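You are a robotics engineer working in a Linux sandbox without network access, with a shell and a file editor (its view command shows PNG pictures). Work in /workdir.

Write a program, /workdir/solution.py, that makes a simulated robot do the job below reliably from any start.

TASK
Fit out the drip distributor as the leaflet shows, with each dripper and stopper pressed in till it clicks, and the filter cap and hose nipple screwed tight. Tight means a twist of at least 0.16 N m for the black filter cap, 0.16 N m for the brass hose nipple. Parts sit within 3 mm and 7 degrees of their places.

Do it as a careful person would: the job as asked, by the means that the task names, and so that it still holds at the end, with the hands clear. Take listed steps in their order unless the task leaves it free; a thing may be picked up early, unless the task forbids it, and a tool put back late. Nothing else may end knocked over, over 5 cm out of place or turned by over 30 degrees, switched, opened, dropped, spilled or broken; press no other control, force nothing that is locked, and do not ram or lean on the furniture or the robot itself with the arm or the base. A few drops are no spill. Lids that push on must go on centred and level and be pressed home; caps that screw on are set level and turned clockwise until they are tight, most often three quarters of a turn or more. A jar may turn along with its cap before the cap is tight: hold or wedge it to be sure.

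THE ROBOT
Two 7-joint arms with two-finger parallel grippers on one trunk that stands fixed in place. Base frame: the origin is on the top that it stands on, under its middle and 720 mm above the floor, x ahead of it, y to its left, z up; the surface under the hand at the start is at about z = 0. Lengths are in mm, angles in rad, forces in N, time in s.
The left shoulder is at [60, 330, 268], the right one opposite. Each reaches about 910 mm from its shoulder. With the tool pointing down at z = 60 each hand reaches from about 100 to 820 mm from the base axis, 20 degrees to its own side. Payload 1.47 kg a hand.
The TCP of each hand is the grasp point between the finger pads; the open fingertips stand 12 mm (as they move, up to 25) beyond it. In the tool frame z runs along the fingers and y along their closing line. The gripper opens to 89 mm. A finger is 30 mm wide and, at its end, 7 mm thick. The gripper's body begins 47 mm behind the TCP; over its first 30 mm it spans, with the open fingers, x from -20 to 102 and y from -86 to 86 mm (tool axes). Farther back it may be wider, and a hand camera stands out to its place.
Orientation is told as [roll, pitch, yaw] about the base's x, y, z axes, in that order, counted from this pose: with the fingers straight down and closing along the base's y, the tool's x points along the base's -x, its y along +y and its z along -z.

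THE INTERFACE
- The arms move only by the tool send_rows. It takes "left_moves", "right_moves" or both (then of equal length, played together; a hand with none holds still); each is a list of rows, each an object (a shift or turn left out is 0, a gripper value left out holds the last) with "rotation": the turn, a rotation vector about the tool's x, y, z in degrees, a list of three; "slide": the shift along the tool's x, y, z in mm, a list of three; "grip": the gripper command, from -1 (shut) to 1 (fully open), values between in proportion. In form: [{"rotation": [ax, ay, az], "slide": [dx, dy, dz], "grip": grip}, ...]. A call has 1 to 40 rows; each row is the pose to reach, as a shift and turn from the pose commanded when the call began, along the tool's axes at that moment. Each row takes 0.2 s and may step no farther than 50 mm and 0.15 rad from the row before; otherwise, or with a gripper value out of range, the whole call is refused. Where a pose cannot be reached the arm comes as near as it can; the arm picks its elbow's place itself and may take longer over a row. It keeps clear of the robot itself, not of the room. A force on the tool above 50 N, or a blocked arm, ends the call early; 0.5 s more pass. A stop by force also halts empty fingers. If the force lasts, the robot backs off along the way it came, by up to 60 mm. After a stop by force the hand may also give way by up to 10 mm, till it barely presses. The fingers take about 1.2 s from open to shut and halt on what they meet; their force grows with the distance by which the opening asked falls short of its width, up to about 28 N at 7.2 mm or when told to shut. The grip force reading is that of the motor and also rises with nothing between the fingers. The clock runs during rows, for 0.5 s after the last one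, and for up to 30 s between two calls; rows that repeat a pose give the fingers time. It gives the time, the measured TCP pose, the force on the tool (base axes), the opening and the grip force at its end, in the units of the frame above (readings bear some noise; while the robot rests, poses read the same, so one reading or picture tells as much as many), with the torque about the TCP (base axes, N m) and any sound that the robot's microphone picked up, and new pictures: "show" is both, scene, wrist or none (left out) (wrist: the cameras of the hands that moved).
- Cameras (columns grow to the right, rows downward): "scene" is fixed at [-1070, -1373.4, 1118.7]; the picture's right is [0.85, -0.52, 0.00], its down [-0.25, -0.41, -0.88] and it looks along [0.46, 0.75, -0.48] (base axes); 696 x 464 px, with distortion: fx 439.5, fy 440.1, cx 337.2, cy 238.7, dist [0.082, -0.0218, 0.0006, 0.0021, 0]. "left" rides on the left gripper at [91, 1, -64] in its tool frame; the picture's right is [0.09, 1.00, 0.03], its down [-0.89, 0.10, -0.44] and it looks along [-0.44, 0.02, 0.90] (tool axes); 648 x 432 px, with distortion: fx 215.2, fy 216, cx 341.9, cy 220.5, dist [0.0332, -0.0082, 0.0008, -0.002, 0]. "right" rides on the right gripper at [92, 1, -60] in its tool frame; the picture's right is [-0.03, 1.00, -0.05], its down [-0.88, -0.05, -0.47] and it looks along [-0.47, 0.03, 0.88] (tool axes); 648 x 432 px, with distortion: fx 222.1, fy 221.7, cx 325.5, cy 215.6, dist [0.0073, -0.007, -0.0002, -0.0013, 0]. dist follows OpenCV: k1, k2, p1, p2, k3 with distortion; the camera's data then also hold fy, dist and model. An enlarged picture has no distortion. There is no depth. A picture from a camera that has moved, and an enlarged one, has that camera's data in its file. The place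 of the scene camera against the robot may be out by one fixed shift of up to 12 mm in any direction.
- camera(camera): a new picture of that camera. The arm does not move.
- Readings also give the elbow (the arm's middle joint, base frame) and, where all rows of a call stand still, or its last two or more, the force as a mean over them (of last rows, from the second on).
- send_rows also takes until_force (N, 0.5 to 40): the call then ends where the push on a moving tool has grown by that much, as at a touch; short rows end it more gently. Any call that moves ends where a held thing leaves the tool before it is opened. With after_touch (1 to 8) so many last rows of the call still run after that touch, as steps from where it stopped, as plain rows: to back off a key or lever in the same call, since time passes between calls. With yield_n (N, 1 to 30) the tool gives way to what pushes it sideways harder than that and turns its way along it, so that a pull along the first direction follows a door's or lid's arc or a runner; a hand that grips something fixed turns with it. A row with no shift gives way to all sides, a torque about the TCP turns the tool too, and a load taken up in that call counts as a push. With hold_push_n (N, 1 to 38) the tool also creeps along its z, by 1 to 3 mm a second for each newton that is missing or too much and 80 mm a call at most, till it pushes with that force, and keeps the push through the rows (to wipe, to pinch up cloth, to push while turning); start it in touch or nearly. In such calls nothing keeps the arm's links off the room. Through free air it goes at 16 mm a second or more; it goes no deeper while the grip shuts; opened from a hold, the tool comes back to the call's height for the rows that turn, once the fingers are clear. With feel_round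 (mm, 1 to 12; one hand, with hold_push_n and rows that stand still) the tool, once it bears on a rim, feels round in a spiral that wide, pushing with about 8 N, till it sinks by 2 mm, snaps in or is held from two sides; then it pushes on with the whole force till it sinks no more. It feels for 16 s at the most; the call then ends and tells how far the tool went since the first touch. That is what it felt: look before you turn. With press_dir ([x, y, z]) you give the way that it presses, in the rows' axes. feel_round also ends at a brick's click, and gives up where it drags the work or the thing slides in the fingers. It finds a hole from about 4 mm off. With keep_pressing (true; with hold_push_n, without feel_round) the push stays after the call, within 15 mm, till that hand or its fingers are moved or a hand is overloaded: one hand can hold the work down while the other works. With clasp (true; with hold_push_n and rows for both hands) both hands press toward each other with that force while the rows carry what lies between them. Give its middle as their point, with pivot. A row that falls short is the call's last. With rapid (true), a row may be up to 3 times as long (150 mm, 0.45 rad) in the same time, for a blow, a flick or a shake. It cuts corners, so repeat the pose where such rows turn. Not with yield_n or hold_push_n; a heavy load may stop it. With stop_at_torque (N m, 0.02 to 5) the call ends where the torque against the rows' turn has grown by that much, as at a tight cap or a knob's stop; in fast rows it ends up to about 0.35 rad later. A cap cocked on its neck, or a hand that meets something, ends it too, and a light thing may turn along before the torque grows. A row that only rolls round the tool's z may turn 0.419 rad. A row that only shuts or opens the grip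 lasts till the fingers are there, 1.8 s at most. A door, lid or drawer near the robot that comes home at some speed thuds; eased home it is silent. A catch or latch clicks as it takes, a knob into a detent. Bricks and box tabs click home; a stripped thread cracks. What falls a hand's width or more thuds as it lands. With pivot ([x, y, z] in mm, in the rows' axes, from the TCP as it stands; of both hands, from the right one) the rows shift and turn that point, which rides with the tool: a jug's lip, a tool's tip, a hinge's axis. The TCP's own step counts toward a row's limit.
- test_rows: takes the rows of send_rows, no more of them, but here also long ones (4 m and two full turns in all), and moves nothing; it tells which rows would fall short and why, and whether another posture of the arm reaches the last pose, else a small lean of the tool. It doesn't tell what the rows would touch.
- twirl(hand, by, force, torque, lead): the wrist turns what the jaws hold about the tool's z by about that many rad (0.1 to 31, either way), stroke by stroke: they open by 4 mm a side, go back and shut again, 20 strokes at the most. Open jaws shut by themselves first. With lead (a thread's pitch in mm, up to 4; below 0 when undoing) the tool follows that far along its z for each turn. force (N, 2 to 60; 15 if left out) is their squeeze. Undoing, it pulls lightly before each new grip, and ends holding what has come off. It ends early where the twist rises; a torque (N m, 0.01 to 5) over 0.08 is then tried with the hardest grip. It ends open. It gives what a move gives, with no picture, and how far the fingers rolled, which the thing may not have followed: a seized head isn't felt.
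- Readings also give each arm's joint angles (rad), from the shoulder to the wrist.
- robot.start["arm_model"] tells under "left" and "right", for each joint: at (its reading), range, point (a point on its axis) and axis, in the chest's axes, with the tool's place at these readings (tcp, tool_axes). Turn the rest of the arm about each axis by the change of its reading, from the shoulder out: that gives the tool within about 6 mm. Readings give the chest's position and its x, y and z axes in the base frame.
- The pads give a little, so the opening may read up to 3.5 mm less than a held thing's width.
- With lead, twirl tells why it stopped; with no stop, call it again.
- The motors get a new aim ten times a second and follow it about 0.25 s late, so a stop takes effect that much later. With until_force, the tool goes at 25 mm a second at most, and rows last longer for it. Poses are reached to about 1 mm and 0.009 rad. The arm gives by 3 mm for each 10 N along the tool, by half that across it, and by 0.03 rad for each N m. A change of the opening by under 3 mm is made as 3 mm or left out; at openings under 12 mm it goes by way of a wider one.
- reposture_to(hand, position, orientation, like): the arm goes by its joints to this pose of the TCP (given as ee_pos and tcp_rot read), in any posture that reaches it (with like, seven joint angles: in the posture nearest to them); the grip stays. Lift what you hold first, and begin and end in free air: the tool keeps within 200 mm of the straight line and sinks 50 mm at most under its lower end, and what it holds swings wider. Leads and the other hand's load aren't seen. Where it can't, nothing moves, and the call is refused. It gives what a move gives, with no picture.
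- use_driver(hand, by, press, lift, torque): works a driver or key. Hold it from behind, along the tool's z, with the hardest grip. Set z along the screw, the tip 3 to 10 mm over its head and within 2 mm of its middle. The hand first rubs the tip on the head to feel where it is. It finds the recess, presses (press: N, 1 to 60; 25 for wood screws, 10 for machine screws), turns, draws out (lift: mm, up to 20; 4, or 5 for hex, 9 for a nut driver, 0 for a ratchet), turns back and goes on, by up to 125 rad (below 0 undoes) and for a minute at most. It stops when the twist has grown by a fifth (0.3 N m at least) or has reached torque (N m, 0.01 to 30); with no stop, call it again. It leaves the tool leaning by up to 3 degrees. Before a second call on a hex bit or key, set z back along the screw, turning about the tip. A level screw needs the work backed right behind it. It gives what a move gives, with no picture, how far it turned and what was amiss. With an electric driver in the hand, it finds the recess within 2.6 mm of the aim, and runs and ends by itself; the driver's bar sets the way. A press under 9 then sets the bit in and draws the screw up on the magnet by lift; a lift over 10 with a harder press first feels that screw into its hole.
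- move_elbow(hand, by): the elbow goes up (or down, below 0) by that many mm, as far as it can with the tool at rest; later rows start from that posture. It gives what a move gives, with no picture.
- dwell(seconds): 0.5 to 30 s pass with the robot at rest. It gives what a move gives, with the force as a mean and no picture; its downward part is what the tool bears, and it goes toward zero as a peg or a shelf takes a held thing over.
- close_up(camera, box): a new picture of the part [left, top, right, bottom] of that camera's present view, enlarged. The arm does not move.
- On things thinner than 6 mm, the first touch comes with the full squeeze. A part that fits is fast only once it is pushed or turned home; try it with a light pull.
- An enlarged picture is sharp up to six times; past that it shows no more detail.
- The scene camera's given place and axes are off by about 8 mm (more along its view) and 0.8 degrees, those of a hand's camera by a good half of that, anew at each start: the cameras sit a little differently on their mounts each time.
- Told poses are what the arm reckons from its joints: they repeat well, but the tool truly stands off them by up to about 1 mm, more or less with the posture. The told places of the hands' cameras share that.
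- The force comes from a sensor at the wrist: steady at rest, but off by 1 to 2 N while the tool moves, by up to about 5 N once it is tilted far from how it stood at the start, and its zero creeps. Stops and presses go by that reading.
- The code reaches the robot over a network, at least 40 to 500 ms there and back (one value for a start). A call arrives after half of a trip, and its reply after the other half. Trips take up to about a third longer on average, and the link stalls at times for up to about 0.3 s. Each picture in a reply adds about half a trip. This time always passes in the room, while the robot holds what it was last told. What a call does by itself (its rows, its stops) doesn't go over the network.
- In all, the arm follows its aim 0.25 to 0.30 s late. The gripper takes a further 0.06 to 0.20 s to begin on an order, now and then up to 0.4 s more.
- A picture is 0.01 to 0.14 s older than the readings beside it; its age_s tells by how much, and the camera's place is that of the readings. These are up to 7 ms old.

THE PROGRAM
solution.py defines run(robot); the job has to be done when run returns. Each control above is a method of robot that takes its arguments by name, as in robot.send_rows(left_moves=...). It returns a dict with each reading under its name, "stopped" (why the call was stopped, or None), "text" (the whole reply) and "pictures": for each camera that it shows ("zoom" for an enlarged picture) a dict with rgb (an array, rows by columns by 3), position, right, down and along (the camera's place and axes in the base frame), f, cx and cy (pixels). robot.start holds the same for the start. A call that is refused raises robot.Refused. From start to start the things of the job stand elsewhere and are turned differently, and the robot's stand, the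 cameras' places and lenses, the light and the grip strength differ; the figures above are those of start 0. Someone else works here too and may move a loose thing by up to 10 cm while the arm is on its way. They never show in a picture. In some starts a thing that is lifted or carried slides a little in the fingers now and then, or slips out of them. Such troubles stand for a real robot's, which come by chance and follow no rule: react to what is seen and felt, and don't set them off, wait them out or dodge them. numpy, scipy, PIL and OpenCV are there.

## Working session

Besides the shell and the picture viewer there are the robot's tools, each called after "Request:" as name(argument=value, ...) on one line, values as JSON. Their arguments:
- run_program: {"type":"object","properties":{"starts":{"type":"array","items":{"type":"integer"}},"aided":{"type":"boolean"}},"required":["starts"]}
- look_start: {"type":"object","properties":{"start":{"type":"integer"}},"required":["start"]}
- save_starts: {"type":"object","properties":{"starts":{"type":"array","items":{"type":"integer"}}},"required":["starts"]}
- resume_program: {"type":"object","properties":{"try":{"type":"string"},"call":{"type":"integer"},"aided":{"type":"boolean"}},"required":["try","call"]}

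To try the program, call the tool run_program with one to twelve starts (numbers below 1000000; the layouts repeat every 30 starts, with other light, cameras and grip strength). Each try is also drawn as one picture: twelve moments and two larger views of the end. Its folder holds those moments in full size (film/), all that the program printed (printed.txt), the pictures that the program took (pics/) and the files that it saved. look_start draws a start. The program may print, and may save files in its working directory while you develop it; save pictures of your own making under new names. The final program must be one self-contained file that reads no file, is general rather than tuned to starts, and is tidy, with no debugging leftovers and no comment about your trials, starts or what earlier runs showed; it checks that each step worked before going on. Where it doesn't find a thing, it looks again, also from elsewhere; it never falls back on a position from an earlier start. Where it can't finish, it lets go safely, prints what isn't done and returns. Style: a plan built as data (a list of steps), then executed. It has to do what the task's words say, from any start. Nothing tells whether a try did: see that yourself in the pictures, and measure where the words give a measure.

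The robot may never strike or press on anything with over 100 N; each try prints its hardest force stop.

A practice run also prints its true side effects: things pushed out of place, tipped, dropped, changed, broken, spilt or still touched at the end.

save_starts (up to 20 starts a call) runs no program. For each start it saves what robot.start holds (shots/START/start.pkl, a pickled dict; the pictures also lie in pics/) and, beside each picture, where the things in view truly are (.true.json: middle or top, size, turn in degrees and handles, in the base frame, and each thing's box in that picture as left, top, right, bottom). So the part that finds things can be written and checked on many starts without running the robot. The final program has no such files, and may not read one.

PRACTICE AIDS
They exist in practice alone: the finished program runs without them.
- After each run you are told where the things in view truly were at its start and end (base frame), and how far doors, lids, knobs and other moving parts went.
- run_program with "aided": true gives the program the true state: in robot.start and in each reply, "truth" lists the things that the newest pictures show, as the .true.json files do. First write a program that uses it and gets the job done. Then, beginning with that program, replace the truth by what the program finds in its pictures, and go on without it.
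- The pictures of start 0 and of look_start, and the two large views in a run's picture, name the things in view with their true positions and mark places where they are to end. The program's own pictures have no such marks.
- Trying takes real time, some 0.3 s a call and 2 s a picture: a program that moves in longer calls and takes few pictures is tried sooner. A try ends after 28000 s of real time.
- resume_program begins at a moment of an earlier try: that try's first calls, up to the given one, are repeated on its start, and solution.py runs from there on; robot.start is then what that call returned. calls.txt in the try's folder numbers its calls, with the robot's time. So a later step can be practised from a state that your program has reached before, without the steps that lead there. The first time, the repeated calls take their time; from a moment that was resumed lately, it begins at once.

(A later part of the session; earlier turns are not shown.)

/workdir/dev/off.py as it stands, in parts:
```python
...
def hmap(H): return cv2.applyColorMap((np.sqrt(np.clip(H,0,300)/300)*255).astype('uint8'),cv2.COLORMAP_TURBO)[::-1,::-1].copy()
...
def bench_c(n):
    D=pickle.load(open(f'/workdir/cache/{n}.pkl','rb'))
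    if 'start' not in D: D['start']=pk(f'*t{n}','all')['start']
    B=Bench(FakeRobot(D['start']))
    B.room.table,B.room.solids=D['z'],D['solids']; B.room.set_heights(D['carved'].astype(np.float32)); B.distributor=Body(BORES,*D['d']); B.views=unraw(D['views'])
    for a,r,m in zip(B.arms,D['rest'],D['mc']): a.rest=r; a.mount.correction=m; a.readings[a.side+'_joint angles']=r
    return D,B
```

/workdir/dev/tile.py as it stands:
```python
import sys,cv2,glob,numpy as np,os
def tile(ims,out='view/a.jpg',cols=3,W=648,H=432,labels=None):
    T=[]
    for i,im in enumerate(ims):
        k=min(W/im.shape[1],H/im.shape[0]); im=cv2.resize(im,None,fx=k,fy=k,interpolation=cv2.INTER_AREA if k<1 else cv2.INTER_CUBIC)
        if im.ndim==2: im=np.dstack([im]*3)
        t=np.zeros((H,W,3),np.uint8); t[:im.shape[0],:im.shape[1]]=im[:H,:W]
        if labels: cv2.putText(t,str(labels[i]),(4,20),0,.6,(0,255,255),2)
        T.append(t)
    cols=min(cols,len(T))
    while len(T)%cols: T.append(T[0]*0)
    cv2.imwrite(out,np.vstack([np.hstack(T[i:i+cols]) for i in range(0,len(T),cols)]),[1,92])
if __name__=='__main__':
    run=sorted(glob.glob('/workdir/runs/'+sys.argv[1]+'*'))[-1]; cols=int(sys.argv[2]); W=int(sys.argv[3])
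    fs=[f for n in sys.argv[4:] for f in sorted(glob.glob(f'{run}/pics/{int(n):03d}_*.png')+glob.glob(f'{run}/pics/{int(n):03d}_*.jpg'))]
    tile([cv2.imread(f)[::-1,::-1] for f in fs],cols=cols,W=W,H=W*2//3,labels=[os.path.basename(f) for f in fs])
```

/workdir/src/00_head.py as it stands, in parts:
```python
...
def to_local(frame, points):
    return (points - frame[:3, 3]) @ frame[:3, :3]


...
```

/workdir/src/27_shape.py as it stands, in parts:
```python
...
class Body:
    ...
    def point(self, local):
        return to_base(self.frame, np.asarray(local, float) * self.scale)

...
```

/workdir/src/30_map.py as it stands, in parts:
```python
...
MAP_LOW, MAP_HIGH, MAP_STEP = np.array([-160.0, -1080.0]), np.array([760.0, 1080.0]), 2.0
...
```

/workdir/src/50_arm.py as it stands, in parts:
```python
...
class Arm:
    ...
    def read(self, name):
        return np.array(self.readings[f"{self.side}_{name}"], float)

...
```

```bash
cd /workdir && cat src/40_parts.py src/50_arm.py
```

```text
# ---------------------------------------------------------------- the loose parts

@dataclass(frozen=True)
class Kind:
    """A kind of part.  Its z points up when it is fitted, and z = 0 is then level with the rim."""
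    name: str
    pieces: tuple           # convex pieces, the bulkiest first
    tint: object            # from red, green and blue: high on the part, low on the table
    contrast: float         # how much that tint stands out, at least
    waist: tuple            # where the pads take it: from z, to z, radius
    tilts: tuple            # the elevations of its axis to look for

    @property
    def foot(self):
        return float(np.vstack(self.pieces)[:, 2].min())

    @property
    def head(self):
        return float(np.vstack(self.pieces)[:, 2].max())

    def placed(self, middle, axis, scale, match=0.0):
        return Body(self.pieces, frame_along(axis, middle), scale, match).moved_to(middle)


def gaudy(red, green):
    return 2 * np.maximum(0, abs(red - green) - 0.25)


STEM = lathe((-10, 2.8), (-8.8, 4), (0, 4))
DRIPPER = (lathe((0, 9.2), (0.8, 10), (13.1, 10), (14, 9.1)), STEM,
           lathe((14, 2.8), (18.8, 2.8), (23, 1.9)))
ANY_TILT = (0, -39, 31, 67, 90, -65, -90)

RED = Kind("red dripper", DRIPPER, lambda r, g, b: r - g - abs(g - b) / 2, 0.3, (0.5, 13.5, 10), ANY_TILT)
GREEN = replace(RED, name="green dripper", tint=lambda r, g, b: g - np.maximum(r, b), contrast=0.15)
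BLUE = replace(RED, name="blue dripper", tint=lambda r, g, b: b - (r + g) / 2)
WHITE = Kind("white stopper", (lathe((0, 8), (13, 8), (14, 7)), STEM),
             lambda r, g, b: b - gaudy(r, g), 0.16, (0.3, 13.5, 8), ANY_TILT)
NIPPLE = Kind("hose nipple", (lathe((0, 14), (13, 14), sides=6), lathe((-12, 6.9), (-10.8, 8), (0, 8)),
                              lathe((13, 8), (31.2, 8), (33, 6.7))),
              lambda r, g, b: g - b, 0.15, (0, 13, 14), (0, 30, -20, 90, -90))
FILTER = Kind("mesh filter", (lathe((-34.5, 11), (-33.5, 12.1), (18.5, 12.1), (19.5, 11)),),
              lambda r, g, b: b + 3 * np.maximum(g - b, 0) - 3 * gaudy(r, g), 0.15, (-30, 18.5, 12), (90, 0))
CAP = Kind("filter cap", (lathe((-12, 19), (-9.7, 21.4), (24.4, 21.4), (26.3, 19.8)),),
           lambda r, g, b: b - 1.4 * r - gaudy(r, g), 0.07, (-10, 24, 21.5), (90, 0))


def resting(body, level):
    """The body on a level; a lone corner of a hexagon does not bear it."""
    heights = np.sort(body.vertices[:, 2])
    return replace(body, frame=shifted(body.frame, UP * (level - min(heights[2], heights[0] + 1.9))))


def stands_out(kind, body, view):
    """By how much the part's tint is higher just inside its outline than just outside."""
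    marks, tint = body.outline(view), kind.tint(*cv2.split(shades(view)))
    if not len(marks.pixels):
        return 0.0
    steps = view.pixels_per_mm(body.middle) * np.array([[-3.0], [2.0]])
    inside, outside = sample(tint, marks.pixels[:, None] + steps * marks.normals[:, None]).T
    return float(np.median(inside - outside))


def colour_sight(view, hidden):
    return view, blurred(view.rgb, 1.0), hidden


def identify(kind, zooms, near, scale, table):
    """The part that two enlarged pictures show near a place, or None."""
    first, second = zooms
    guesses = [kind.placed(near, direction(heading, tilt), scale) for tilt in kind.tilts
               for heading in range(0, 360, 360 if abs(tilt) == 90 else 30 if abs(tilt) > 60 else 15)]
    paired = []
    ranked = sorted(search(first, kind.tint, guesses, 22, 0.9), key=lambda body: -merit(kind, body, [first]))
    for one in ranked[:10]:
        for two in search(second, kind.tint, [one], 14, 0.9):
            rays = [view.bearings(view.project(body.middle[None])) for view, body in zip(zooms, (one, two))]
            (middle,), (miss,) = crossing(first, rays[0], second, rays[1])
            paired.append(replace(one.moved_to(middle), match=one.match + two.match - 10 * abs(miss)))
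    sights, fits = [colour_sight(view, ~unhidden(view)) for view in zooms], []
    for body in sorted(paired, key=lambda body: -merit(kind, body, zooms))[:4]:
        body = refine(body, sights, (4, 4, 4, 15, 15, 15, 0))
        height = body.middle[2] - resting(body, table).middle[2]
        usual = abs(elevation_of(body.axis) - kind.tilts[0]) < 8 and height < 7
        distinct = max(stands_out(kind, body, view) for view in zooms) > kind.contrast
        if body.match > (0.68 if usual else 0.77) and -8 < height < 60 and distinct:
            if usual:
                body = kind.placed(body.middle, direction(heading_of(body.axis), kind.tilts[0]), scale, body.match)
            if usual or height < 2:
                body = replace(refine(resting(body, table), sights[:1], (3, 3, 0, 0, 0, 3, 0)), match=body.match)
            fits.append(body)
    return max(fits, key=lambda body: merit(kind, body, zooms), default=None)


def merit(kind, body, views):
    usual = abs(elevation_of(body.axis) - kind.tilts[0]) < 8
    return body.match + 0.06 * usual + nozzle_evidence(body, views)


def nozzle_evidence(body, views):
    """A dripper's stem is coloured and its nozzle black, which tells them apart end on."""
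    if body.pieces is not DRIPPER:
        return 0.0
    votes = []
    for view in views:
        way = np.sign(body.axis @ (view.pose[:3, 3] - body.middle))
        rings = body.point([lathe((6.5 + 15.5 * way, 1)), lathe((7 + 7 * way, 7.5))])
        end, face = np.median(sample(view.rgb, view.project(rings)).max(axis=2), axis=1)
        votes.append(way * np.sign(0.7 * face - end))
    return 0.1 * np.mean(votes)


def sighted(kind, view, expected, freedom, reach, variants=(), level=False, screened=False):
    """A part measured again in one enlarged picture, or None if it is not about where expected.

    The freedom is given with z along the line of sight and y along the fingers' closing line,
    or for a part that keeps its level in the base's axes."""
    sight = unit(expected.middle - view.pose[:3, 3])
    across = unit(np.cross(view.tool[:3, 1], sight))
    axes = np.eye(3) if level else np.column_stack([across, np.cross(sight, across), sight])
    hidden = hand_mask(view, view.opening, 1.2) & ~hand_mask(view, view.opening, -1.2) | screened
    starts = [expected] + search(view, kind.tint, [expected, *variants], reach, 0.6, hidden)[:2]
    if level:
        starts = [body.moved_to(view.on_level(view.project(body.middle), expected.middle[2])) for body in starts]
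    fits = [refine(body, [colour_sight(view, hidden)], freedom, (2.0, 1.0, 0.5), axes) for body in starts]
    best = max(fits, key=lambda body: body.match - 0.025 * norm(body.vertices - expected.vertices).max())
    return best if best.match > 0.55 else None


def likely_places(kind, views, room, scale, fallen=False):
    """Scores and places where the views show a patch of the part's tint and size."""
    usual = resting(kind.placed(np.zeros(3), direction(0, kind.tilts[0]), scale), room.table)
    level = usual.middle[2] if kind.tilts[0] == 0 else usual.vertices[:, 2].max()
    radius = scale * (kind.waist[2] if kind.tilts[0] else 0.33 * (kind.head - kind.foot))
    around = np.array([direction(heading) for heading in range(0, 360, 15)])
    on_block = room.solid[::2, ::2] > 26
    on_table = ~on_block & ~room.stands
    bulky = morphed(np.minimum(room.loose, room.carved), cv2.MORPH_OPEN, 31) > 12
    for lift, possible, weight in ((4, on_table, 1.0), (38, on_block, 0.5))[:1 + fallen]:
        tint = overlay(views, (kind.tint(*cv2.split(shades(view))) for view in views), level + lift)
        blob = blurred(tint, 0.4 * radius / MAP_STEP) - blurred(tint, 1.2 * radius / MAP_STEP)
        peaks = room.grid[(blob == ndimage.maximum_filter(blob, 9)) & (blob > kind.contrast / 12) & possible]
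        inside, outside = (map_at(tint, peaks[:, None] + share * radius * around)
                           for share in (max(0.5, radius / 28), 1.75))
        for peak, within, without in zip(peaks, inside, outside):
            score = np.percentile(within, 25) - np.percentile(without, 75)
            if score > kind.contrast / 3 and -90 < peak[0] < 600:
                yield weight * score / (1 + 4 * map_at(bulky, peak)), peak + UP * (usual.middle[2] + lift)


# ---------------------------------------------------------------- moving an arm

class Arm:
    """One arm with its hand and camera; `readings` are shared with the other arm."""

    def __init__(self, robot, side, readings, room):
        self.robot, self.side, self.readings, self.room = robot, side, readings, room
        self.chain = Chain(robot.start, side)
        self.mount = Mount()
        self.lens = View(robot.start["pictures"][side], self.mount)
        self.mount.told = np.linalg.inv(self.tool) @ self.lens.told
        self.other = None
        self.rest = self.posture
        self.base = self.chain.points[0] * [1, 1, 0]
        self.outward = np.sign(self.base[1])
        self.load = np.zeros((0, 4))
        self.heard = ""
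        self.barred = []  # tool poses that the robot would not take
        self.random = np.random.default_rng(1)

    def read(self, name):
        return np.array(self.readings[f"{self.side}_{name}"], float)

    @property
    def tool(self):
        rotation = Rotation.from_euler("xyz", self.read("tcp_rot")).as_matrix()
        return pose(rotation @ attitude(180), self.read("ee_pos"))

    @property
    def posture(self):
        return self.read("joint angles")

    @property
    def opening(self):
        return float(self.read("width"))

    @property
    def clicked(self):
        return "snap" in self.heard or "click" in self.heard

    @property
    def camera(self):
        """The camera's pose in tool axes."""
        return self.mount.told @ self.mount.correction

    def call(self, control, **arguments):
        try:
            reply = getattr(self.robot, control)(**arguments)
        except self.robot.Refused as refusal:
            raise Trouble(f"{control} was refused: {refusal}") from refusal
        self.readings.update(reply)
        self.heard += str(reply.get("heard", ""))
        return reply

    # pictures

    def _view(self, picture):
        upper, fore, _ = self.balls(self.posture)
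        return View(picture, self.mount, self.opening,
                    np.vstack([self.neighbours(), self.chain.column, upper[0], fore[0], self.room.fitted]))

    def settled(self):
        self.call("dwell", seconds=0.5)
        return self

    def look(self):
        return self._view(self.call("camera", camera=self.side)["pictures"][self.side])

    def close_up(self, point, span):
        """An enlarged picture that shows about `span` mm from top to bottom round a point."""
        self.lens.told = self.tool @ self.mount.told
        share = np.clip(span * self.lens.pixels_per_mm(point) / self.lens.size[1], 1 / 6, 0.9)
        half = self.lens.size * share / 2
        middle = np.clip(self.lens.project(point), half, self.lens.size - half)
        box = [int(round(v)) for v in (*(middle - half), *(middle + half))]
        return self._view(self.call("close_up", camera=self.side, box=box)["pictures"]["zoom"])

    # straight moves

    def send(self, rows, **options):
        return self.call("send_rows", **{f"{self.side}_moves": rows}, **options)

    def rows_to(self, target, step):
        way = np.linalg.inv(self.tool) @ target
        slide, spin = way[:3, 3], Rotation.from_matrix(way[:3, :3]).as_rotvec(degrees=True)
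        count = int(np.clip(np.ceil(max(norm(slide) / step, norm(spin) / 7)), 1, 40))
        return [{"slide": (slide * t).tolist(), "rotation": (spin * t).tolist()}
                for t in np.arange(1, count + 1) / count]

    def reaches(self, target):
        """Whether the robot knows a posture for a tool pose that it holds to be clear of itself."""
        rows = {f"{self.side}_moves": self.rows_to(target, 50)[-1:]}
        return "no clear posture" not in self.call("test_rows", **rows)["text"]

    def move(self, target, step=25.0, within=2.0):
        """A straight move through free air."""
        for _ in range(3):
            stopped = self.send(self.rows_to(target, step))["stopped"]
            off = norm(self.tool[:3, 3] - target[:3, 3])
            if stopped or off < within:
                break
        if stopped and "near the" not in stopped:
            raise Trouble(f"the {self.side} hand was stopped: {stopped}")
        if stopped or off > 5:
            raise NoWay(f"the {self.side} hand fell short")

    def rise(self, by, step=10.0):
        self.move(shifted(self.tool, UP * by), step)

    def feel(self, target, force, step=4.0):
        """A straight move that ends at a touch; tells whether there was one."""
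        return bool(self.send(self.rows_to(target, step), until_force=force)["stopped"])

    def push_down(self, force, rows, slant=0.0, **options):
        way = unit(slant - UP)
        self.send([{}] * rows, hold_push_n=-force * way[2], press_dir=(way @ self.tool[:3, :3]).tolist(),
                  **options)

    def push_for_click(self, forces):
        """Bear down with growing force until there is a click.

        The arm also gives sideways under load, so each push is slanted to undo the last side force."""
        slant = np.zeros(3)
        for force in forces:
            if not self.clicked:
                self.push_down(force, 8, slant)
                slant[:2] += np.clip(0.5 * self.read("contact_force")[:2] / force, -0.25, 0.25)

    def wriggle_down(self, force, axis_point):
        """Bear down while twisting to and fro about an upright axis, until the tool sinks no more."""
        for _ in range(8):
            before = self.tool
            down = -before[2, :3]
            self.send([{"rotation": (down * angle).tolist()} for angle in (8, 0, -8, 0) * 3],
                      hold_push_n=force, press_dir=down.tolist(), pivot=to_local(before, axis_point).tolist())
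            if before[2, 3] - self.tool[2, 3] < 1:
                break

    def roll(self, angle, step, advance=0.0, **options):
        """Turn about the tool's z by so many degrees, in steps; tells why that was stopped."""
        count = int(abs(angle) / step) + 1
        return self.send([{"rotation": [0, 0, angle * t], "slide": [0, 0, advance * t]}
                          for t in np.arange(1, count + 1) / count], **options)["stopped"] or ""

    def grip(self, opening):
        return self.send([{"grip": float(np.clip(2 * opening / FULL_OPENING - 1, -1, 1))}])

    # moves by the joints

    def balls(self, postures, opening=None):
        hand = hand_balls(self.opening if opening is None else opening, self.camera[:3, 3])
        return self.chain.balls(postures, np.vstack([hand, self.load]))

    def neighbours(self, parked=False, margin=0.0):
        """Balls round the mast and the other arm, as it stands or once it is parked."""
        other = self.other.balls(self.other.rest if parked else self.other.posture)
        other = np.vstack([self.other.chain.column] + [balls[0] for balls in other])
        return np.vstack([MAST, other + [0, 0, 0, margin]])

    def clearance(self, postures, opening=None, with_hand=True, parked=False):
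        """The least gap to the robot itself and to the room, for each posture."""
        upper, fore, hand = self.balls(postures, opening)
        outer = np.concatenate([fore[:, 5:], hand], axis=1)
        return np.min([ball_gap(np.concatenate([upper, fore, hand], 1), self.neighbours(parked, 35)) - 5,
                       ball_gap(outer, self.chain.column), ball_gap(outer, upper[:, :5]) + 10,
                       self.room.ball_gap(np.concatenate([upper, fore] + [hand] * with_hand, 1))],
                      axis=0)

    def free_stroke(self):
        """Where a roll of the hand about its z may begin from here, and how long it may be."""
        angles = np.arange(-120, 121, 10)
        postures = self.posture - np.radians(angles)[:, None] * np.eye(7)[6]
        tools = np.array([rolled(self.tool, angle) for angle in angles])
        bulk = box_points(hand_boxes(self.opening, self.camera[:3, 3])[3:], 15, 1)
        gaps = np.min([self.clearance(postures, with_hand=False), 60 * self.chain.slack(postures),
                       self.room.headroom(self.room.margined, tools, bulk)], axis=0)
        for length in (120, 60, 40):
            gap, _, first = max((min(40, gaps[(angles >= first) & (angles <= first + length)].min()),
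                                 -abs(first + length / 2), first) for first in range(-length, 1, 10))
            if gap > 4:
                return first, length
        raise NoWay(f"the {self.side} hand has no room to roll")

    def postures_for(self, tools, margin=10.0, **options):
        """Clear postures for a list of tool poses, with the index of the pose of each."""
        if not len(tools):
            return np.zeros((0, 7)), np.zeros(0, int)
        postures, index = self.chain.solve(np.array(tools))
        clear = self.clearance(postures, **options) > margin if len(index) else []
        return postures[clear], index[clear]

    def _passable(self, start, end, margin):
        count = int(np.abs(end - start) @ [25, 25, 15, 20, 10, 10, 4]) + 3
        postures = np.linspace(start, end, count)
        return all(self.clearance(part).min() >= margin for part in (postures[1::5], postures))

    def _shortened(self, way, margin):
        kept = [0]
        while kept[-1] < len(way) - 1:
            here = kept[-1]
            kept.append(next(i for i in range(len(way) - 1, here, -1)
                             if i == here + 1 or self._passable(way[here], way[i], margin)))
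        return [way[i] for i in kept]

    def _way_out(self, posture):
        """Postures that lead from a tight place into the open, with ever more room."""
        way, gaps = [posture], [self.clearance(posture)[0]]
        while gaps[-1] < 60 and len(way) < 25:
            steps = way[-1] + 0.1 * unit(self.random.normal(size=(150, 7)))
            steps = np.clip(steps, self.chain.low + 0.1, self.chain.high - 0.1)
            room = self.clearance(steps)
            if room.max() < gaps[-1] + 0.2:
                break
            way.append(steps[room.argmax()])
            gaps.append(room.max())
        return way[:-1:3] + way[-1:]

    def _raised(self, posture):
        tool = self.chain.forward(posture)[0][0]
        tools = np.array([shifted(tool, UP * rise) for rise in (0, 50, 120, 240)])
        postures, good = self.chain.follow(tools, np.tile(posture, (len(tools), 1)))
        return [posture] + list(postures[1:][good[1:]])

    def _explore(self, start, goal, margin):
        """A way found by growing two random trees toward each other."""
        trees = [[[end] + [above] * (above is not end) for above in self._raised(end)
                  if above is end or self._passable(end, above, margin)] for end in (start, goal)]
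        low = np.maximum(np.minimum(start, goal) - 0.9, self.chain.low + 0.1)
        high = np.minimum(np.maximum(start, goal) + 0.9, self.chain.high - 0.1)
        for attempt in range(1000):
            tree, other = trees[attempt % 2], trees[1 - attempt % 2]
            aim = self.random.uniform(low, high)
            if attempt % 6 < 4:  # mostly aim at postures that carry the wrist high
                aim[1:4] = self.random.uniform([-1.1, -0.2, 1.2], [0.0, 0.2, 2.4])
            branch = min(tree, key=lambda way: norm(way[-1] - aim))
            stride = self.random.uniform(0.4, 2.0)
            tip = branch[-1] + (aim - branch[-1]) * min(1.0, stride / norm(aim - branch[-1]))
            if self._passable(branch[-1], tip, margin):
                tree.append(branch + [tip])
                rest = min(other, key=lambda way: norm(way[-1] - tip))
                if self._passable(tip, rest[-1], margin):
                    way = tree[-1] + rest[::-1]
                    return way[::-1] if attempt % 2 else way
        raise NoWay(f"no free way for the {self.side} arm")

    def _way(self, start, goal, margin):
        """Postures to pass, in straight lines of the joints, from a start to a goal."""
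        margin = min(margin, self.clearance(np.array([start, goal])).min() - 2)
        pairs = itertools.product(enumerate(self._raised(start)), enumerate(self._raised(goal)))
        for (_, first), (_, last) in sorted(pairs, key=lambda pair: pair[0][0] + pair[1][0]):
            way = [start, first, last, goal]
            if all(self._passable(way[i], way[i + 1], margin) for i in (1, 0, 2)):
                return self._shortened(way, margin)
        return self._shortened(self._explore(start, goal, margin), margin)

    def _wide_way(self, start, goal, margin):
        out, back = self._way_out(start), self._way_out(goal)[::-1]
        return out[:-1] + self._way(out[-1], back[0], margin) + back[1:]

    def _hop(self, start, end):
        """One move by the joints; in halves where the tool would swing wide or it is refused."""
        tools = self.chain.forward(np.linspace(start, end, 15))[0]
        track = tools[:, :3, 3]
        swing = norm(track - np.linspace(track[0], track[-1], 15)).max()
        if swing < 130 and track[:, 2].min() > min(track[0, 2], track[-1, 2]) - 25:
            angles = Rotation.from_matrix(tools[-1, :3, :3] @ attitude(180)).as_euler("xyz")
            try:
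                reply = self.call("reposture_to", hand=self.side, position=track[-1].tolist(),
                                  orientation=angles.tolist(), like=end.tolist())
            except Trouble:
                if np.abs(end - start).max() < 0.3:
                    return self.move(tools[-1], 15)
            else:
                if reply["stopped"]:
                    raise Trouble(f"the {self.side} arm was stopped: {reply['stopped']}")
                return None
        self._hop(start, (start + end) / 2)
        return self._hop((start + end) / 2, end)

    def travel(self, goal):
        """Go to a posture; where the robot balks at the short way, by one that keeps farther off."""
        attempts = [(self._way, 14), (self._wide_way, 35), (self._wide_way, 20), (self._wide_way, 8)]
        while np.abs(goal - self.posture).max() > 0.02:
            planner, margin = attempts.pop(0)
            try:
                way = planner(self.posture, goal, margin)
                for start, end in zip(way, way[1:]):
                    self._hop(start, end)
                return
            except NoWay:
                if not attempts:
                    raise

    def travel_to_any(self, tools, extra_cost=None):
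        """Go to the handiest of several tool poses; gives its index."""
        postures, index = self.postures_for(tools)
        if not len(index):
            raise Trouble(f"the {self.side} arm has no clear posture there")
        cost = self.chain.strain(postures) + 0.5 * np.abs(postures - self.posture).max(axis=1)
        best = np.argmin(cost if extra_cost is None else cost + np.asarray(extra_cost)[index])
        self.travel(postures[best])
        return index[best]

    def looking(self, eye, heading, slant=0.0):
        """The tool pose that puts the camera at `eye`, looking down but for a slant."""
        along = self.camera[:3, 2]
        rotation = attitude(heading, np.degrees(np.arctan2(-along[0], along[2])) - slant)
        return pose(rotation, eye - rotation @ self.camera[:3, 3])

    def viewpoint(self, point, eye, earlier=()):
        """The cost and the posture for an open view of a point, from as near to `eye` as may be."""
        best = np.inf, None
        for aside, rise in ((0, 0), (0, 80), (60, 0), (60, 120), (130, 40), (130, 180), (220, 120)):
            detour = aside / 50 + rise / 100
            eyes = [eye + UP * rise + aside * direction(h) for h in range(0, 360, 45 if aside else 360)]
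            eyes = [e for e in eyes if all(norm(unit(e - point) - unit(o - point)) > 0.25 for o in earlier)]
            if detour + 0.8 > best[0] or not eyes:
                continue
            tools = np.array([self.looking(e, heading, slant) for e in eyes
                              for heading in range(0, 360, 30) for slant in (0, 20)])
            seen_at = unit((np.linalg.inv(tools @ self.camera) @ [*point, 1])[:, :3])
            tools = tools[(seen_at[:, 2] > 0.78) & (seen_at[:, 1] < 0.36)]
            postures, index = self.postures_for(tools, 14, opening=FULL_OPENING, parked=True)
            if len(index):
                upper, fore, hand = self.balls(postures, FULL_OPENING)
                ray = np.linspace((tools[index] @ self.camera)[:, :, 3], [*point, 22], 12, axis=1)
                fixed = np.vstack([self.neighbours(parked=True), self.chain.column])
                gap = np.minimum(ball_gap(ray[:, 2:], np.concatenate([upper, fore, hand[:, :10]], 1)),
                                 ball_gap(ray[:, :-1], fixed))
                cost = (detour + self.chain.strain(postures) + np.maximum(0, -gap) / 3
                        + 0.7 * np.abs(postures - self.posture).max(axis=1))
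                if cost.min() < best[0]:
                    best = cost.min(), postures[cost.argmin()]
        return best
```

```bash
cd /workdir && cat src/60_survey.py src/65_find.py; cat dev/t17.py; cat dev/mk.sh dev/raw.py dev/cache.py dev/log.py dev/res.py dev/off.py
```

```text
# ---------------------------------------------------------------- looking round

FIRST_LOOKS = ((330, 330, 0), (400, 70, -10), (170, 70, -120), (330, 500, 40))  # x, y, heading
SURVEY_HEIGHT = 480.0
STAND = (lathe((14, 65)), slab((-95, -50), (-42, 42), 55), slab((-86, 81), (-65.5, 65.5), 0))


class Bench:
    """Both arms, and what they have seen of the table."""

    def __init__(self, robot):
        self.room, readings = Room(), dict(robot.start)
        self.arms = left, right = [Arm(robot, side, readings, self.room) for side in ("left", "right")]
        left.other, right.other = right, left
        self.views, self.distributor = [], None
        self.room.set_heights(TALLEST * ~(self.room.near(left.base, 210) | self.room.near(right.base, 210)))
        for arm in self.arms:
            self.room.solids += [arm.base + piece for piece in STAND]
            self.room.stands |= footprint(arm.base + np.vstack(STAND), MAP_STEP)

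    @property
    def clicked(self):
        return any(arm.clicked for arm in self.arms)

    def listen(self):
        """Forget the sounds heard so far."""
        for arm in self.arms:
            arm.heard = ""

    def use(self, arm):
        """Give one arm the room by parking the other."""
        arm.other.travel(arm.other.rest)
        return arm

    def first_looks(self):
        """Pictures from high over anything that may stand on the table."""
        for arm in self.arms:
            arm.move(shifted(arm.tool, UP * max(0.0, 400 - arm.tool[2, 3])), 40)
            arm.grip(FULL_OPENING)
        order = sorted(self.arms, key=lambda arm: -arm.outward * arm.tool[1, 3])
        for arm, looks in zip(order * 2, [FIRST_LOOKS[:1]] * 2 + [FIRST_LOOKS[1:]] * 2):
            for x, y, heading in looks:
                eye = np.array([x, y * arm.outward, SURVEY_HEIGHT])
                arm.travel_to_any([arm.looking(eye, heading * arm.outward)])
                self.views.append(arm.settled().look())

    def chart(self):
        """Calibrate the cameras and map the table from the pictures taken so far."""
        for arm in self.arms:
            calibrate([view for view in self.views if view.mount is arm.mount])
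        self.room.table = table_height(self.views)
        self.room.set_heights(carve_heights(self.views, self.room.table))
        self.distributor = spot_distributor(self.views, self.room.table)

    def choose_rests(self):
        """An idle arm waits high up, turned well aside if the work is on its side."""
        for arm in self.arms:
            wanted = 110 if arm.outward * self.distributor.frame[1, 3] > -100 else 35
            headings = arm.outward * np.array([10, 35, 70, 110])
            postures, index = arm.chain.solve(np.array([
                pose(attitude(h), arm.base + 330 * direction(h) + UP * 440) for h in headings]))
            cost = (np.abs(np.abs(headings[index]) - wanted) / 20 + arm.chain.strain(postures)
                    + np.abs(postures[:, 4]) + np.maximum(0, 25 - arm.clearance(postures)))
            arm.rest = postures[cost.argmin()]

    def look_at(self, point, eye, earlier=(), favourite=None):
        """Bring the handier arm's camera near `eye`, with an open view of a point; gives the arm."""
        offers = []
        for arm in sorted(self.arms, key=lambda arm: (arm is not favourite, norm(arm.base - eye))):
            if not offers or offers[0][0] > 3:
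                cost, posture = arm.viewpoint(point, eye, earlier)
                offers.append((cost + 2 * len(offers), posture, arm))
        _, posture, arm = min(offers, key=lambda offer: offer[0])
        if posture is None:
            raise Trouble("neither camera gets a view of the place")
        self.use(arm).travel(posture)
        if arm.opening < FULL_OPENING - 3:
            arm.grip(FULL_OPENING)
        return arm.settled()

    def sweep(self, height=400.0, shift=0.0):
        """Pictures of the table all round the distributor."""
        views = []
        for x, y in ((380, 400), (120, 400), (120, 60), (420, 130), (420, -150), (400, -430), (120, -330)):
            point = np.array([x, self.distributor.frame[1, 3] + y + shift, self.room.table])
            with suppress(Trouble):
                views.append(self.look_at(point, point + UP * height).look())
        return views

    def measure_distributor(self):
        """Find the distributor and the rack beside it exactly, from three places."""
        rough, arm, zooms, rack_zooms = self.distributor, None, [], []
        for along in (40, -170, 170):
            arm = self.look_at(rough.point([0, along / 2, 40]), rough.point([50, along, 310]),
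                               [view.pose[:3, 3] for view in zooms], arm)
            self.views.append(arm.look())
            zooms.append(arm.close_up(rough.point([0, 48, 50]), 320))
            rack_zooms.append(arm.close_up(rough.point([15, -190, 17]), 280))
        found = fit_holes(rough, zooms, 30, range(-8, 9, 2), range(-12, 13, 3))
        if found.match < 0.4:
            raise Trouble("the distributor's ports were not found")
        rack = Body(RACK_HOLES, pose(found.frame[:3, :3], found.point([15, -190, 0])), found.scale)
        rack = fit_holes(rack, rack_zooms[1::-1], 60, range(-16, 17, 2), (0,))
        self.distributor = found
        self.room.table = (self.room.table + found.frame[2, 3]) / 2
        self.room.carved = carve_heights(self.views, self.room.table)
        self.room.add_solid(replace(found, pieces=HOUSING))
        if rack.match > 0.3:
            self.room.add_solid(replace(rack, pieces=RACK))

    def survey(self):
        self.first_looks()
        self.chart()
        self.choose_rests()
        self.views += self.sweep()
        self.chart()
        self.measure_distributor()

    def inspect(self, point, span, side=0.0):
        """Enlarged and plain pictures of a place, from two sides."""
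        arm, zooms, views = None, [], []
        for aside in (0, 85):
            eye = point + UP * 235 + aside * direction(side) @ self.distributor.frame[:3, :3].T
            arm = self.look_at(point, eye, [view.pose[:3, 3] for view in views], arm)
            views.append(arm.look())
            zooms.append(arm.close_up(point, span))
        return zooms, views


class Finder:
    """Keeps the places where loose parts may lie, and goes to look at them."""

    def __init__(self, bench):
        self.bench, self.leads, self.checked = bench, {}, []

    def leads_for(self, kind):
        if kind.name not in self.leads:
            self.leads[kind.name] = []
            self.gather(kind, self.bench.views, fallen=False)
        return self.leads[kind.name]

    def gather(self, kind, views, around=None, fallen=True):
        """Add the leads that some pictures give, near the kit or within a hand's view of a point."""
        bench, leads = self.bench, self.leads_for(kind)
        for score, place in likely_places(kind, views, bench.room, bench.distributor.scale, fallen):
            if around is None:
                score *= 1 if abs(place[1] - bench.distributor.frame[1, 3]) < 520 else 0.3
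            elif norm(place - around) > 260:
                continue
            known = [*self.checked, *bench.room.fitted[:, :3], *(other for _, other in leads)]
            if all(norm((place - other)[:2]) > 14 for other in known):
                leads.append((score, place))

    def expect(self, kind, place):
        self.leads_for(kind).append((np.inf, place))

    def examine(self, kind, place, side):
        bench, leads = self.bench, self.leads_for(kind)
        self.checked.append(place)
        zooms, views = bench.inspect(place, 80 + 20 * (kind.tilts[0] == 90), side)
        part = identify(kind, zooms, place, bench.distributor.scale, bench.room.table)
        if part is None or any(norm(bench.room.fitted[:, :3] - part.middle) < 12):
            self.gather(kind, views, place)
            return None
        leads.append((kind.contrast, place))
        leads[:] = [lead for lead in leads if norm((lead[1] - part.middle)[:2]) > 16]
        return part

    def find(self, kind):
        """A loose part of a kind, measured exactly; the table is searched anew if need be."""
        leads = self.leads_for(kind)
        for attempt, sweep in enumerate((None, (380, 0), (300, -130), (340, 130), (400, -560), (400, 560))):
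            self.checked = []
            if sweep:
                leads.clear()
                self.gather(kind, self.bench.sweep(*sweep) or self.bench.views)
            for _ in range(10):
                leads.sort(key=lambda lead: lead[0])
                with suppress(Trouble):
                    part = self.examine(kind, leads.pop()[1], 100 * attempt) if leads else None
                    if part:
                        return part
        raise Failure(f"no loose {kind.name} was found")


exec(open('/workdir/dev/off.py').read())
D,B=bench_c(30); sc=B.distributor.scale; R=B.room
for k,s in ((NIPPLE,'inlet'),(CAP,'well'),(RED,'back port 1'),(RED,'front port 3'),(RED,'back port 4')):
    s=SEATS[s]; R.add_solid(Body(k.pieces,pose(position=B.distributor.point([s.x,s.y,s.top])),sc))
p=BLUE.placed(np.array([258.3,-545.8,11.8]),direction(174,-39),sc)
def go(B,p):
    t=time.time(); s=best_shove(B.arms,p); print(round(time.time()-t,1),s.cost,s.arm and (s.arm.side,s.body.middle-p.middle,heading_of(s.tool[:3,0]),elevation_of(s.tool[:3,0]),s.tool[:3,3]))
go(B,p)
for x in(-30,0,30): 
    go(B,resting(WHITE.placed(B.distributor.point([x,-124,0]),B.distributor.frame[:3,0],sc),R.table))
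D,B=bench_c(46); go(B,RED.placed(np.array([441.6,221,.6]),direction(-2),B.distributor.scale)); go(B,RED.placed(np.array([2,203,.6]),direction(-2),B.distributor.scale));go(B,RED.placed(np.array([210,263,10.]),direction(90,67),B.distributor.scale))
D,B=bench_c(33); go(B,RED.placed(np.array([172.1,210.4,4.5]),direction(-39),B.distributor.scale))
D,B=bench_c(35); go(B,WHITE.placed(np.array([133.7,234.9,0]),direction(142),B.distributor.scale))
cd /workdir; cat src/*.py dev/raw.py dev/cache.py dev/log.py $@ > solution.py; python -m py_compile solution.py
for f in runs/*/cache.pkl; do [ -e $f ] && n=${f#*_start} && mv $f cache/${n%/*}.pkl; done; true
import pickle,time
def raw(o):
    if isinstance(o,View): return dict(rgb=o.rgb,right=o.told[:3,0],down=o.told[:3,1],along=o.told[:3,2],position=o.told[:3,3],f=o.focal[0],fy=o.focal[1],cx=o.centre[0],cy=o.centre[1],dist=o.distortion,mt=o.mount.told,mc=o.mount.correction,op=o.opening,rb=np.array(o.robot))
    if isinstance(o,dict): return {k:raw(v) for k,v in o.items()}
    if isinstance(o,(list,tuple)): return [raw(v) for v in o]
    return o
def unraw(o):
    if isinstance(o,dict) and 'mt' in o: return View(o,Mount(o['mt'],o['mc']),o.get('op',88.8),o.get('rb',()))
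    if isinstance(o,dict): return {k:unraw(v) for k,v in o.items()}
    if isinstance(o,(list,tuple)): return [unraw(v) for v in o]
    return o
import glob,os,re
np.set_printoptions(precision=1,suppress=True,linewidth=170)
def cached(B,robot):
    for f in sorted(glob.glob('/workdir/cache/*.pkl')):
        D=pickle.load(open(f,'rb'))
        if abs(D['f']-robot.start['pictures']['left']['f'])<1e-6: break
    else: return False
    B.room.table,B.room.solids=D['z'],D['solids']; B.room.set_heights(D['carved'].astype(np.float32)); B.distributor=Body(BORES,*D['d']); B.views=unraw(D['views'])
    for a,r,m in zip(B.arms,D['rest'],D['mc']): a.rest=r; a.mount.correction=m; a.move(shifted(a.tool,UP*max(0,400-a.tool[2,3])),40)
    for a in sorted(B.arms,key=lambda a:-a.outward*a.tool[1,3]): a.travel(a.rest)
    B.D=D; return True
import traceback,functools
LOGF=open('log.txt','w',buffering=1); PICS=[]; CLK=[0]
def log(*a): print(f'{CLK[0]:.0f}',*[np.round(x,2) if isinstance(x,(float,np.floating)) else x for x in a],file=LOGF)
def wrap(owner,name,after):
    f=owner[name] if isinstance(owner,dict) else getattr(owner,name)
    def g(*a,**k):
        r=f(*a,**k); after(r,*a,**k); return r
    owner.__setitem__(name,g) if isinstance(owner,dict) else setattr(owner,name,g)
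def _ti(s,m): Exception.__init__(s,m); log('TROUBLE',m[:150])
Trouble.__init__=_ti
def _c(r,a,c,**k):
    CLK[0]=r.get('clock',CLK[0])
    if r.get('heard'): log('  HEARD',r['heard'],c)
    if k.get('stop_at_torque'): log('  twirl',a.tool[:3,3],round(heading_of(a.tool[:3,0])),len(k[a.side+'_moves']),a.opening,a.read('contact_force'),round(a.read('torque')[2],2),(r['stopped'] or '')[:70])
    if c=='twirl': log('  twirl',a.tool[:3,3],round(heading_of(a.tool[:3,0])),[l[:200] for l in r['text'].split('\n') if not l.startswith(('left_','right_','chest','clock'))])
    if r.get('stopped') and not any(w in r['stopped'] for w in('as was asked','sank','amount asked')): log('  STOP',c,r['stopped'][:130],a.read('contact_force'))
wrap(Arm,'call',_c)
NP=[0]
def pic(v,tag,*bodies):
    im=(255*(v.rgb[:,:,::-1]/255.)**.7).astype('uint8').copy()
    for b,c in zip(bodies,((0,255,0),(0,0,255))):
        if b is not None:
            for p in b.outline(v).pixels[::2]: cv2.circle(im,tuple(np.round(p).astype(int).tolist()),1,c,-1)
    NP[0]+=1; cv2.imwrite(f'd{NP[0]:03d}_{CLK[0]:.0f}_{tag}.jpg',im)
def desc(b): return 'None' if b is None else f'{b.middle} h{heading_of(b.axis):.0f} e{elevation_of(b.axis):.0f} m{b.match:.2f}'
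def keep(tag,*a): pickle.dump(raw([(x.frame,x.scale) if isinstance(x,Body) else x for x in a]),open(f'k{NP[0]:03d}_{tag}.pkl','wb'))
def _id(r,k,Z,near,sc,tb): pic(Z[0],'id',r); log('identify',k.name,near,desc(r),f'#{NP[0]}'); (r is None or r.match<.75) and keep('id',k.name,Z,near,sc,tb)
wrap(globals(),'identify',_id)
def _si(r,k,v,g,fr,reach,G=(),level=False,screened=False):
    axes=np.eye(3) if level else v.tool[:3,:3]; tag='hover' if level else 'hand' if len(G)>1 else 'check'; pic(v,tag,r,g); keep(tag,k.name,v,g,axes)
    log(' ',tag,None if r is None else f'{(r.middle-g.middle)@axes} {np.degrees(np.cross(g.axis,r.axis))@axes} m{r.match:.2f} s{stands_out(k,r,v):.2f}',f'#{NP[0]}')
wrap(globals(),'sighted',_si)
def _ch(s,h,k,p,*a):
    if s.arm: x=p.axis@s.tool[:3,:3]; log(' choose',s.arm.side,s.cost,'direct' if s.direct else 'rough',f'phi{np.degrees(np.arctan2(x[0],-x[2])):.0f} skew{np.degrees(np.arcsin(x[1])):.0f} play{s.opening-s.width:.0f}')
wrap(Handler,'choose',_ch)
wrap(Handler,'take',lambda r,h,k,s:log('  took',s.arm.opening-s.width))
wrap(Handler,'lay_down',lambda r,h,o:log('  laid'))
LAST=[None]; wrap(Arm,'close_up',lambda r,*a:LAST.__setitem__(0,r))
def _se(r,h,s,g): b=replace(h.bench.distributor,pieces=(s.rim(s.bore),)); pic(LAST[0],'seat',b.moved_to(b.middle+r.middle-g.middle),b); log('  seat',r.middle-g.middle,f'#{NP[0]}')
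wrap(Handler,'seat_as_seen',_se)
wrap(Arm,'feel',lambda r,a,t,f,*x:r and log('  touch',f,a.tool[:3,3]-t[:3,3]))
wrap(Arm,'push_down',lambda r,a,f,n,*s,**k:log('  push',f,k,a.tool[:3,3],a.read('contact_force'),k and a.readings.get(f'the {a.side} tool went since the first touch')))
_sv=Bench.survey
def survey(B):
    if not cached(B,B.arms[0].robot):
        _sv(B); R=B.room
        pickle.dump(dict(f=B.arms[0].robot.start['pictures']['left']['f'],z=R.table,solids=R.solids,carved=R.carved.astype(np.uint16),d=(B.distributor.frame,B.distributor.scale),views=raw(B.views),rest=[a.rest for a in B.arms],mc=[a.mount.correction for a in B.arms],start={k:v for k,v in B.arms[0].robot.start.items() if k!='truth'}),open('cache.pkl','wb'))
    log('surveyed',B.distributor.frame[:3,3],B.distributor.scale,B.room.table)
Bench.survey=survey
_co=Fitter.carry_out
def co(F,s): log('STEP',s); return _co(F,s)
Fitter.carry_out=co
wrap(Fitter,'touch',lambda r,*a:log('  height',r[1]))
wrap(Handler,'let_go',lambda r,h,o:None)
_run=run
def run(robot):
    _run(robot); import resource; log('END',resource.getrusage(0).ru_maxrss//1024,'MB',time.process_time())
wrap(Fitter,'over',lambda r,*a:log('  over',r[0].side,round(heading_of(r[1][:3,0])),round(elevation_of(r[1][:3,0]))))
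wrap(Arm,'reaches',lambda r,a,t:r or log('  barred',a.side,t[:3,3]))
wrap(Arm,'wriggle_down',lambda r,a,*x:log('  wriggled',a.tool[:3,3],a.read('contact_force')))

wrap(globals(),'best_shove',lambda s,a,p:s.arm and log(' choose',s.arm.side,s.cost,'shove',f'phi{elevation_of(s.tool[:3,0]):.0f} skew0',s.body.middle-p.middle,round(heading_of(s.tool[:3,0])),s.tool[:3,3]))
def resumed(robot):
    robot.start['pictures']={s:robot.camera(camera=s)['pictures'][s] for s in('left','right')}
    return Bench(robot)
def truth(a,name):
    r=a.call('camera',camera=a.side)
    return [(t['centre'],t['yaw'],t['tilt']) for t in r.get('truth',[]) if name in t['name']]
import sys,glob,pickle,time,os,types
sys.path.insert(0,'/workdir/dev')
_src=''.join(open(f).read() for f in sorted(glob.glob('/workdir/src/*.py')))
open(f'/tmp/sol_{os.getpid()}.py','w').write(_src)
S=types.ModuleType('sol'); sys.modules['sol']=S; exec(compile(_src,f'/tmp/sol_{os.getpid()}.py','exec'),S.__dict__)
globals().update({k:v for k,v in S.__dict__.items() if not k.startswith('__')})
from tile import tile
np.set_printoptions(precision=2,suppress=True,linewidth=170)
def surveys(): return sorted(glob.glob('/workdir/runs/*/survey.pkl'),key=sno)
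def sno(f): return int(f.split('_start')[1].split('/')[0])
def load(f):
    if isinstance(f,int): f=[g for g in surveys() if sno(g)==f][-1]
    D=pickle.load(open(f,'rb')); st=D['start']; D['mount']={}; D['no']=sno(f)
    for s in('left','right'):
        m=Mount(); v=View(st['pictures'][s],m)
        m.told=np.linalg.inv(pose(Rotation.from_euler('xyz',st[s+'_tcp_rot']).as_matrix()@attitude(180),st[s+'_ee_pos']))@v.told
        D['mount'][s]=m; D['wide'][s]=[View(p,m) for p in D['wide'][s]]; D['finger'][s]=[View(p,m) for p in D['finger'][s]]
    D['zoom']=[(t,View(p,D['mount'][s])) for s,t,p in D['zoom']]
    D['table']=np.median([t['centre'][2]-t['size'][2]/2 for t in D['truth'] if t.get('tilt')==0 and 'dripper' not in t['name'] and 'stopper' not in t['name']])
    return D
def draw(marks,verts=None,im=None,gam=1):
    im=(255*(marks.view.rgb[:,:,::-1]/255.)**gam).astype('uint8') if im is None else im
    for p in marks.pixels: cv2.circle(im,tuple(np.round(p).astype(int).tolist()),1,(0,0,255),-1)
    if verts is not None:
        for p in marks.pixels+marks.misfit(verts)[:,None]*marks.normals: cv2.circle(im,tuple(np.round(p).astype(int).tolist()),1,(0,255,0),-1)
    return im

def cal(f):
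    D=load(f); c=f'/tmp/cal_{D["no"]}.pkl'
    if not os.path.exists(c):
        for s in('left','right'): calibrate(D['wide'][s])
        pickle.dump(({s:D['mount'][s].correction for s in('left','right')},table_height(D['wide']['left']+D['wide']['right'])),open(c,'wb'))
    C,D['z']=pickle.load(open(c,'rb'))
    for s in C: D['mount'][s].correction=C[s]
    ch=[Chain(D['start'],s) for s in('left','right')]
    for s in C:
        for v,q in zip(D['wide'][s],D['post'][s]):
            b=[c.balls(np.array(p),hand_balls(88.8,[91,0,-62])) for c,p in zip(ch,q)]
            v.robot=np.vstack([MAST,ch[0].column,ch[1].column]+[x[0] for y in b for x in y[:2]]+[b[s=='left'][2][0]])
    D['views']=D['wide']['left']+D['wide']['right']
    return D
exec(open('/workdir/dev/raw.py').read())
def pk(pat,name): return unraw(pickle.load(open(sorted(glob.glob(f'/workdir/runs/{pat}/{name}.pkl'))[-1],'rb')))
def bgr(v,g=.7): return (255*(v.rgb[:,:,::-1]/255.)**g).astype('uint8')
def hmap(H): return cv2.applyColorMap((np.sqrt(np.clip(H,0,300)/300)*255).astype('uint8'),cv2.COLORMAP_TURBO)[::-1,::-1].copy()
def over(v,*bodies,im=None):
    im=bgr(v).copy() if im is None else im
    for b,c in zip(bodies,((0,255,0),(0,0,255),(255,0,255))):
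        if b is not None:
            for p in b.outline(v).pixels: cv2.circle(im,tuple(np.round(p).astype(int).tolist()),1,c,-1)
    return im
KINDS={'red dripper':RED,'green dripper':GREEN,'blue dripper':BLUE,'white stopper':WHITE,'brass hose nipple':NIPPLE,'mesh filter':FILTER,'black filter cap':CAP}
def alls(): return sorted({sno(f):f for f in sorted(glob.glob('/workdir/runs/*/all.pkl'))})
def room_of(n):
    D=pk(f'*t{n}','all'); R=Room(); R.table=D['z']; c=f'/tmp/carve{n}.npy'
    if not os.path.exists(c): np.save(c,carve_heights(D['views'],D['z']))
    R.carved=np.load(c)
    for y in(330,-330): R.solids+=[np.array([60,y,0])+p for p in (lathe((14, 65)), slab((-95, -50), (-42, 42), 55), slab((-86, 81), (-65.5, 65.5), 0))]
    for y in(330,-330): R.stands|=footprint(np.array([60,y,0])+np.vstack(STAND),MAP_STEP)
    R.add_solid(Body(HOUSING,*D['d'])); R.add_solid(Body(RACK,*D['r'])); return D,R
class FakeRobot:
    class Refused(Exception): pass
    def __init__(s,start): s.start=start
def bench_of(n,cls=None):
    D,R=room_of(n); B=(cls or Bench)(FakeRobot(D['start'])); B.room.__dict__.update(R.__dict__); B.views=D['views']; B.distributor=Body(BORES,*D['d'])
    for a,r,m in zip(B.arms,D['rest'],D['mc']): a.rest=r; a.mount.correction=m; a.readings[a.side+'_joint angles']=r
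    return D,B
def bench_c(n):
    D=pickle.load(open(f'/workdir/cache/{n}.pkl','rb'))
    if 'start' not in D: D['start']=pk(f'*t{n}','all')['start']
    B=Bench(FakeRobot(D['start']))
    B.room.table,B.room.solids=D['z'],D['solids']; B.room.set_heights(D['carved'].astype(np.float32)); B.distributor=Body(BORES,*D['d']); B.views=unraw(D['views'])
    for a,r,m in zip(B.arms,D['rest'],D['mc']): a.rest=r; a.mount.correction=m; a.readings[a.side+'_joint angles']=r
    return D,B
```

```bash
cd /workdir && cat > dev/t18.py <<'E'
exec(open('/workdir/dev/off.py').read())
ims=[]
for n in (30,46,33,35):
    D,B=bench_c(n); R=B.room; c=B.distributor.point([0,-120,0])
    H=np.maximum(R.solid[::2,::2],R.loose); im=hmap(H)[::-1,::-1].copy()
    im[R.stands]=(im[R.stands]*.5).astype('uint8')
    im[R.solid[::2,::2]>0]=(im[R.solid[::2,::2]>0]*.6+100).astype('uint8')
    i,j=((c[:2]-MAP_LOW)/2).astype(int)
    im=im[max(0,i-100):i+100,j-100:j+100][::-1,::-1]
    ims.append(cv2.resize(im,(500,500),interpolation=cv2.INTER_NEAREST))
    print(n,c,B.distributor.scale,to_local(B.distributor.frame,R.solids[-1])/B.distributor.scale)
cv2.imwrite('view/a.jpg',np.vstack([np.hstack(ims[:2]),np.hstack(ims[2:])]))
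E
python dev/t18.py
```

```text
30 [ 319.05 -533.99   -0.48] 1.0303679629003415 [[ -72.92 -225.21   17.07]
 [ -72.68 -136.49   17.07]
 [ 101.93 -225.68   17.07]
 [ 102.17 -136.96   17.07]]
46 [247.6  263.95 -10.38] 1.0660414927103299 [[ -73.39 -217.7    17.07]
 [ -73.31 -129.13   17.07]
 [ 101.17 -217.87   17.07]
 [ 101.25 -129.29   17.07]]
33 [229.31 230.48  -4.97] 0.9711930585188047 [[ -72.75 -239.41   15.42]
 [ -72.72 -150.01   15.42]
 [ 103.43 -239.47   15.42]
 [ 103.46 -150.07   15.42]]
35 [227.22 265.63  -7.74] 0.9270231423571822 [[ -72.11 -251.49   13.86]
 [ -72.1  -161.63   13.86]
 [ 104.99 -251.5    13.86]
 [ 104.99 -161.64   13.86]]
```

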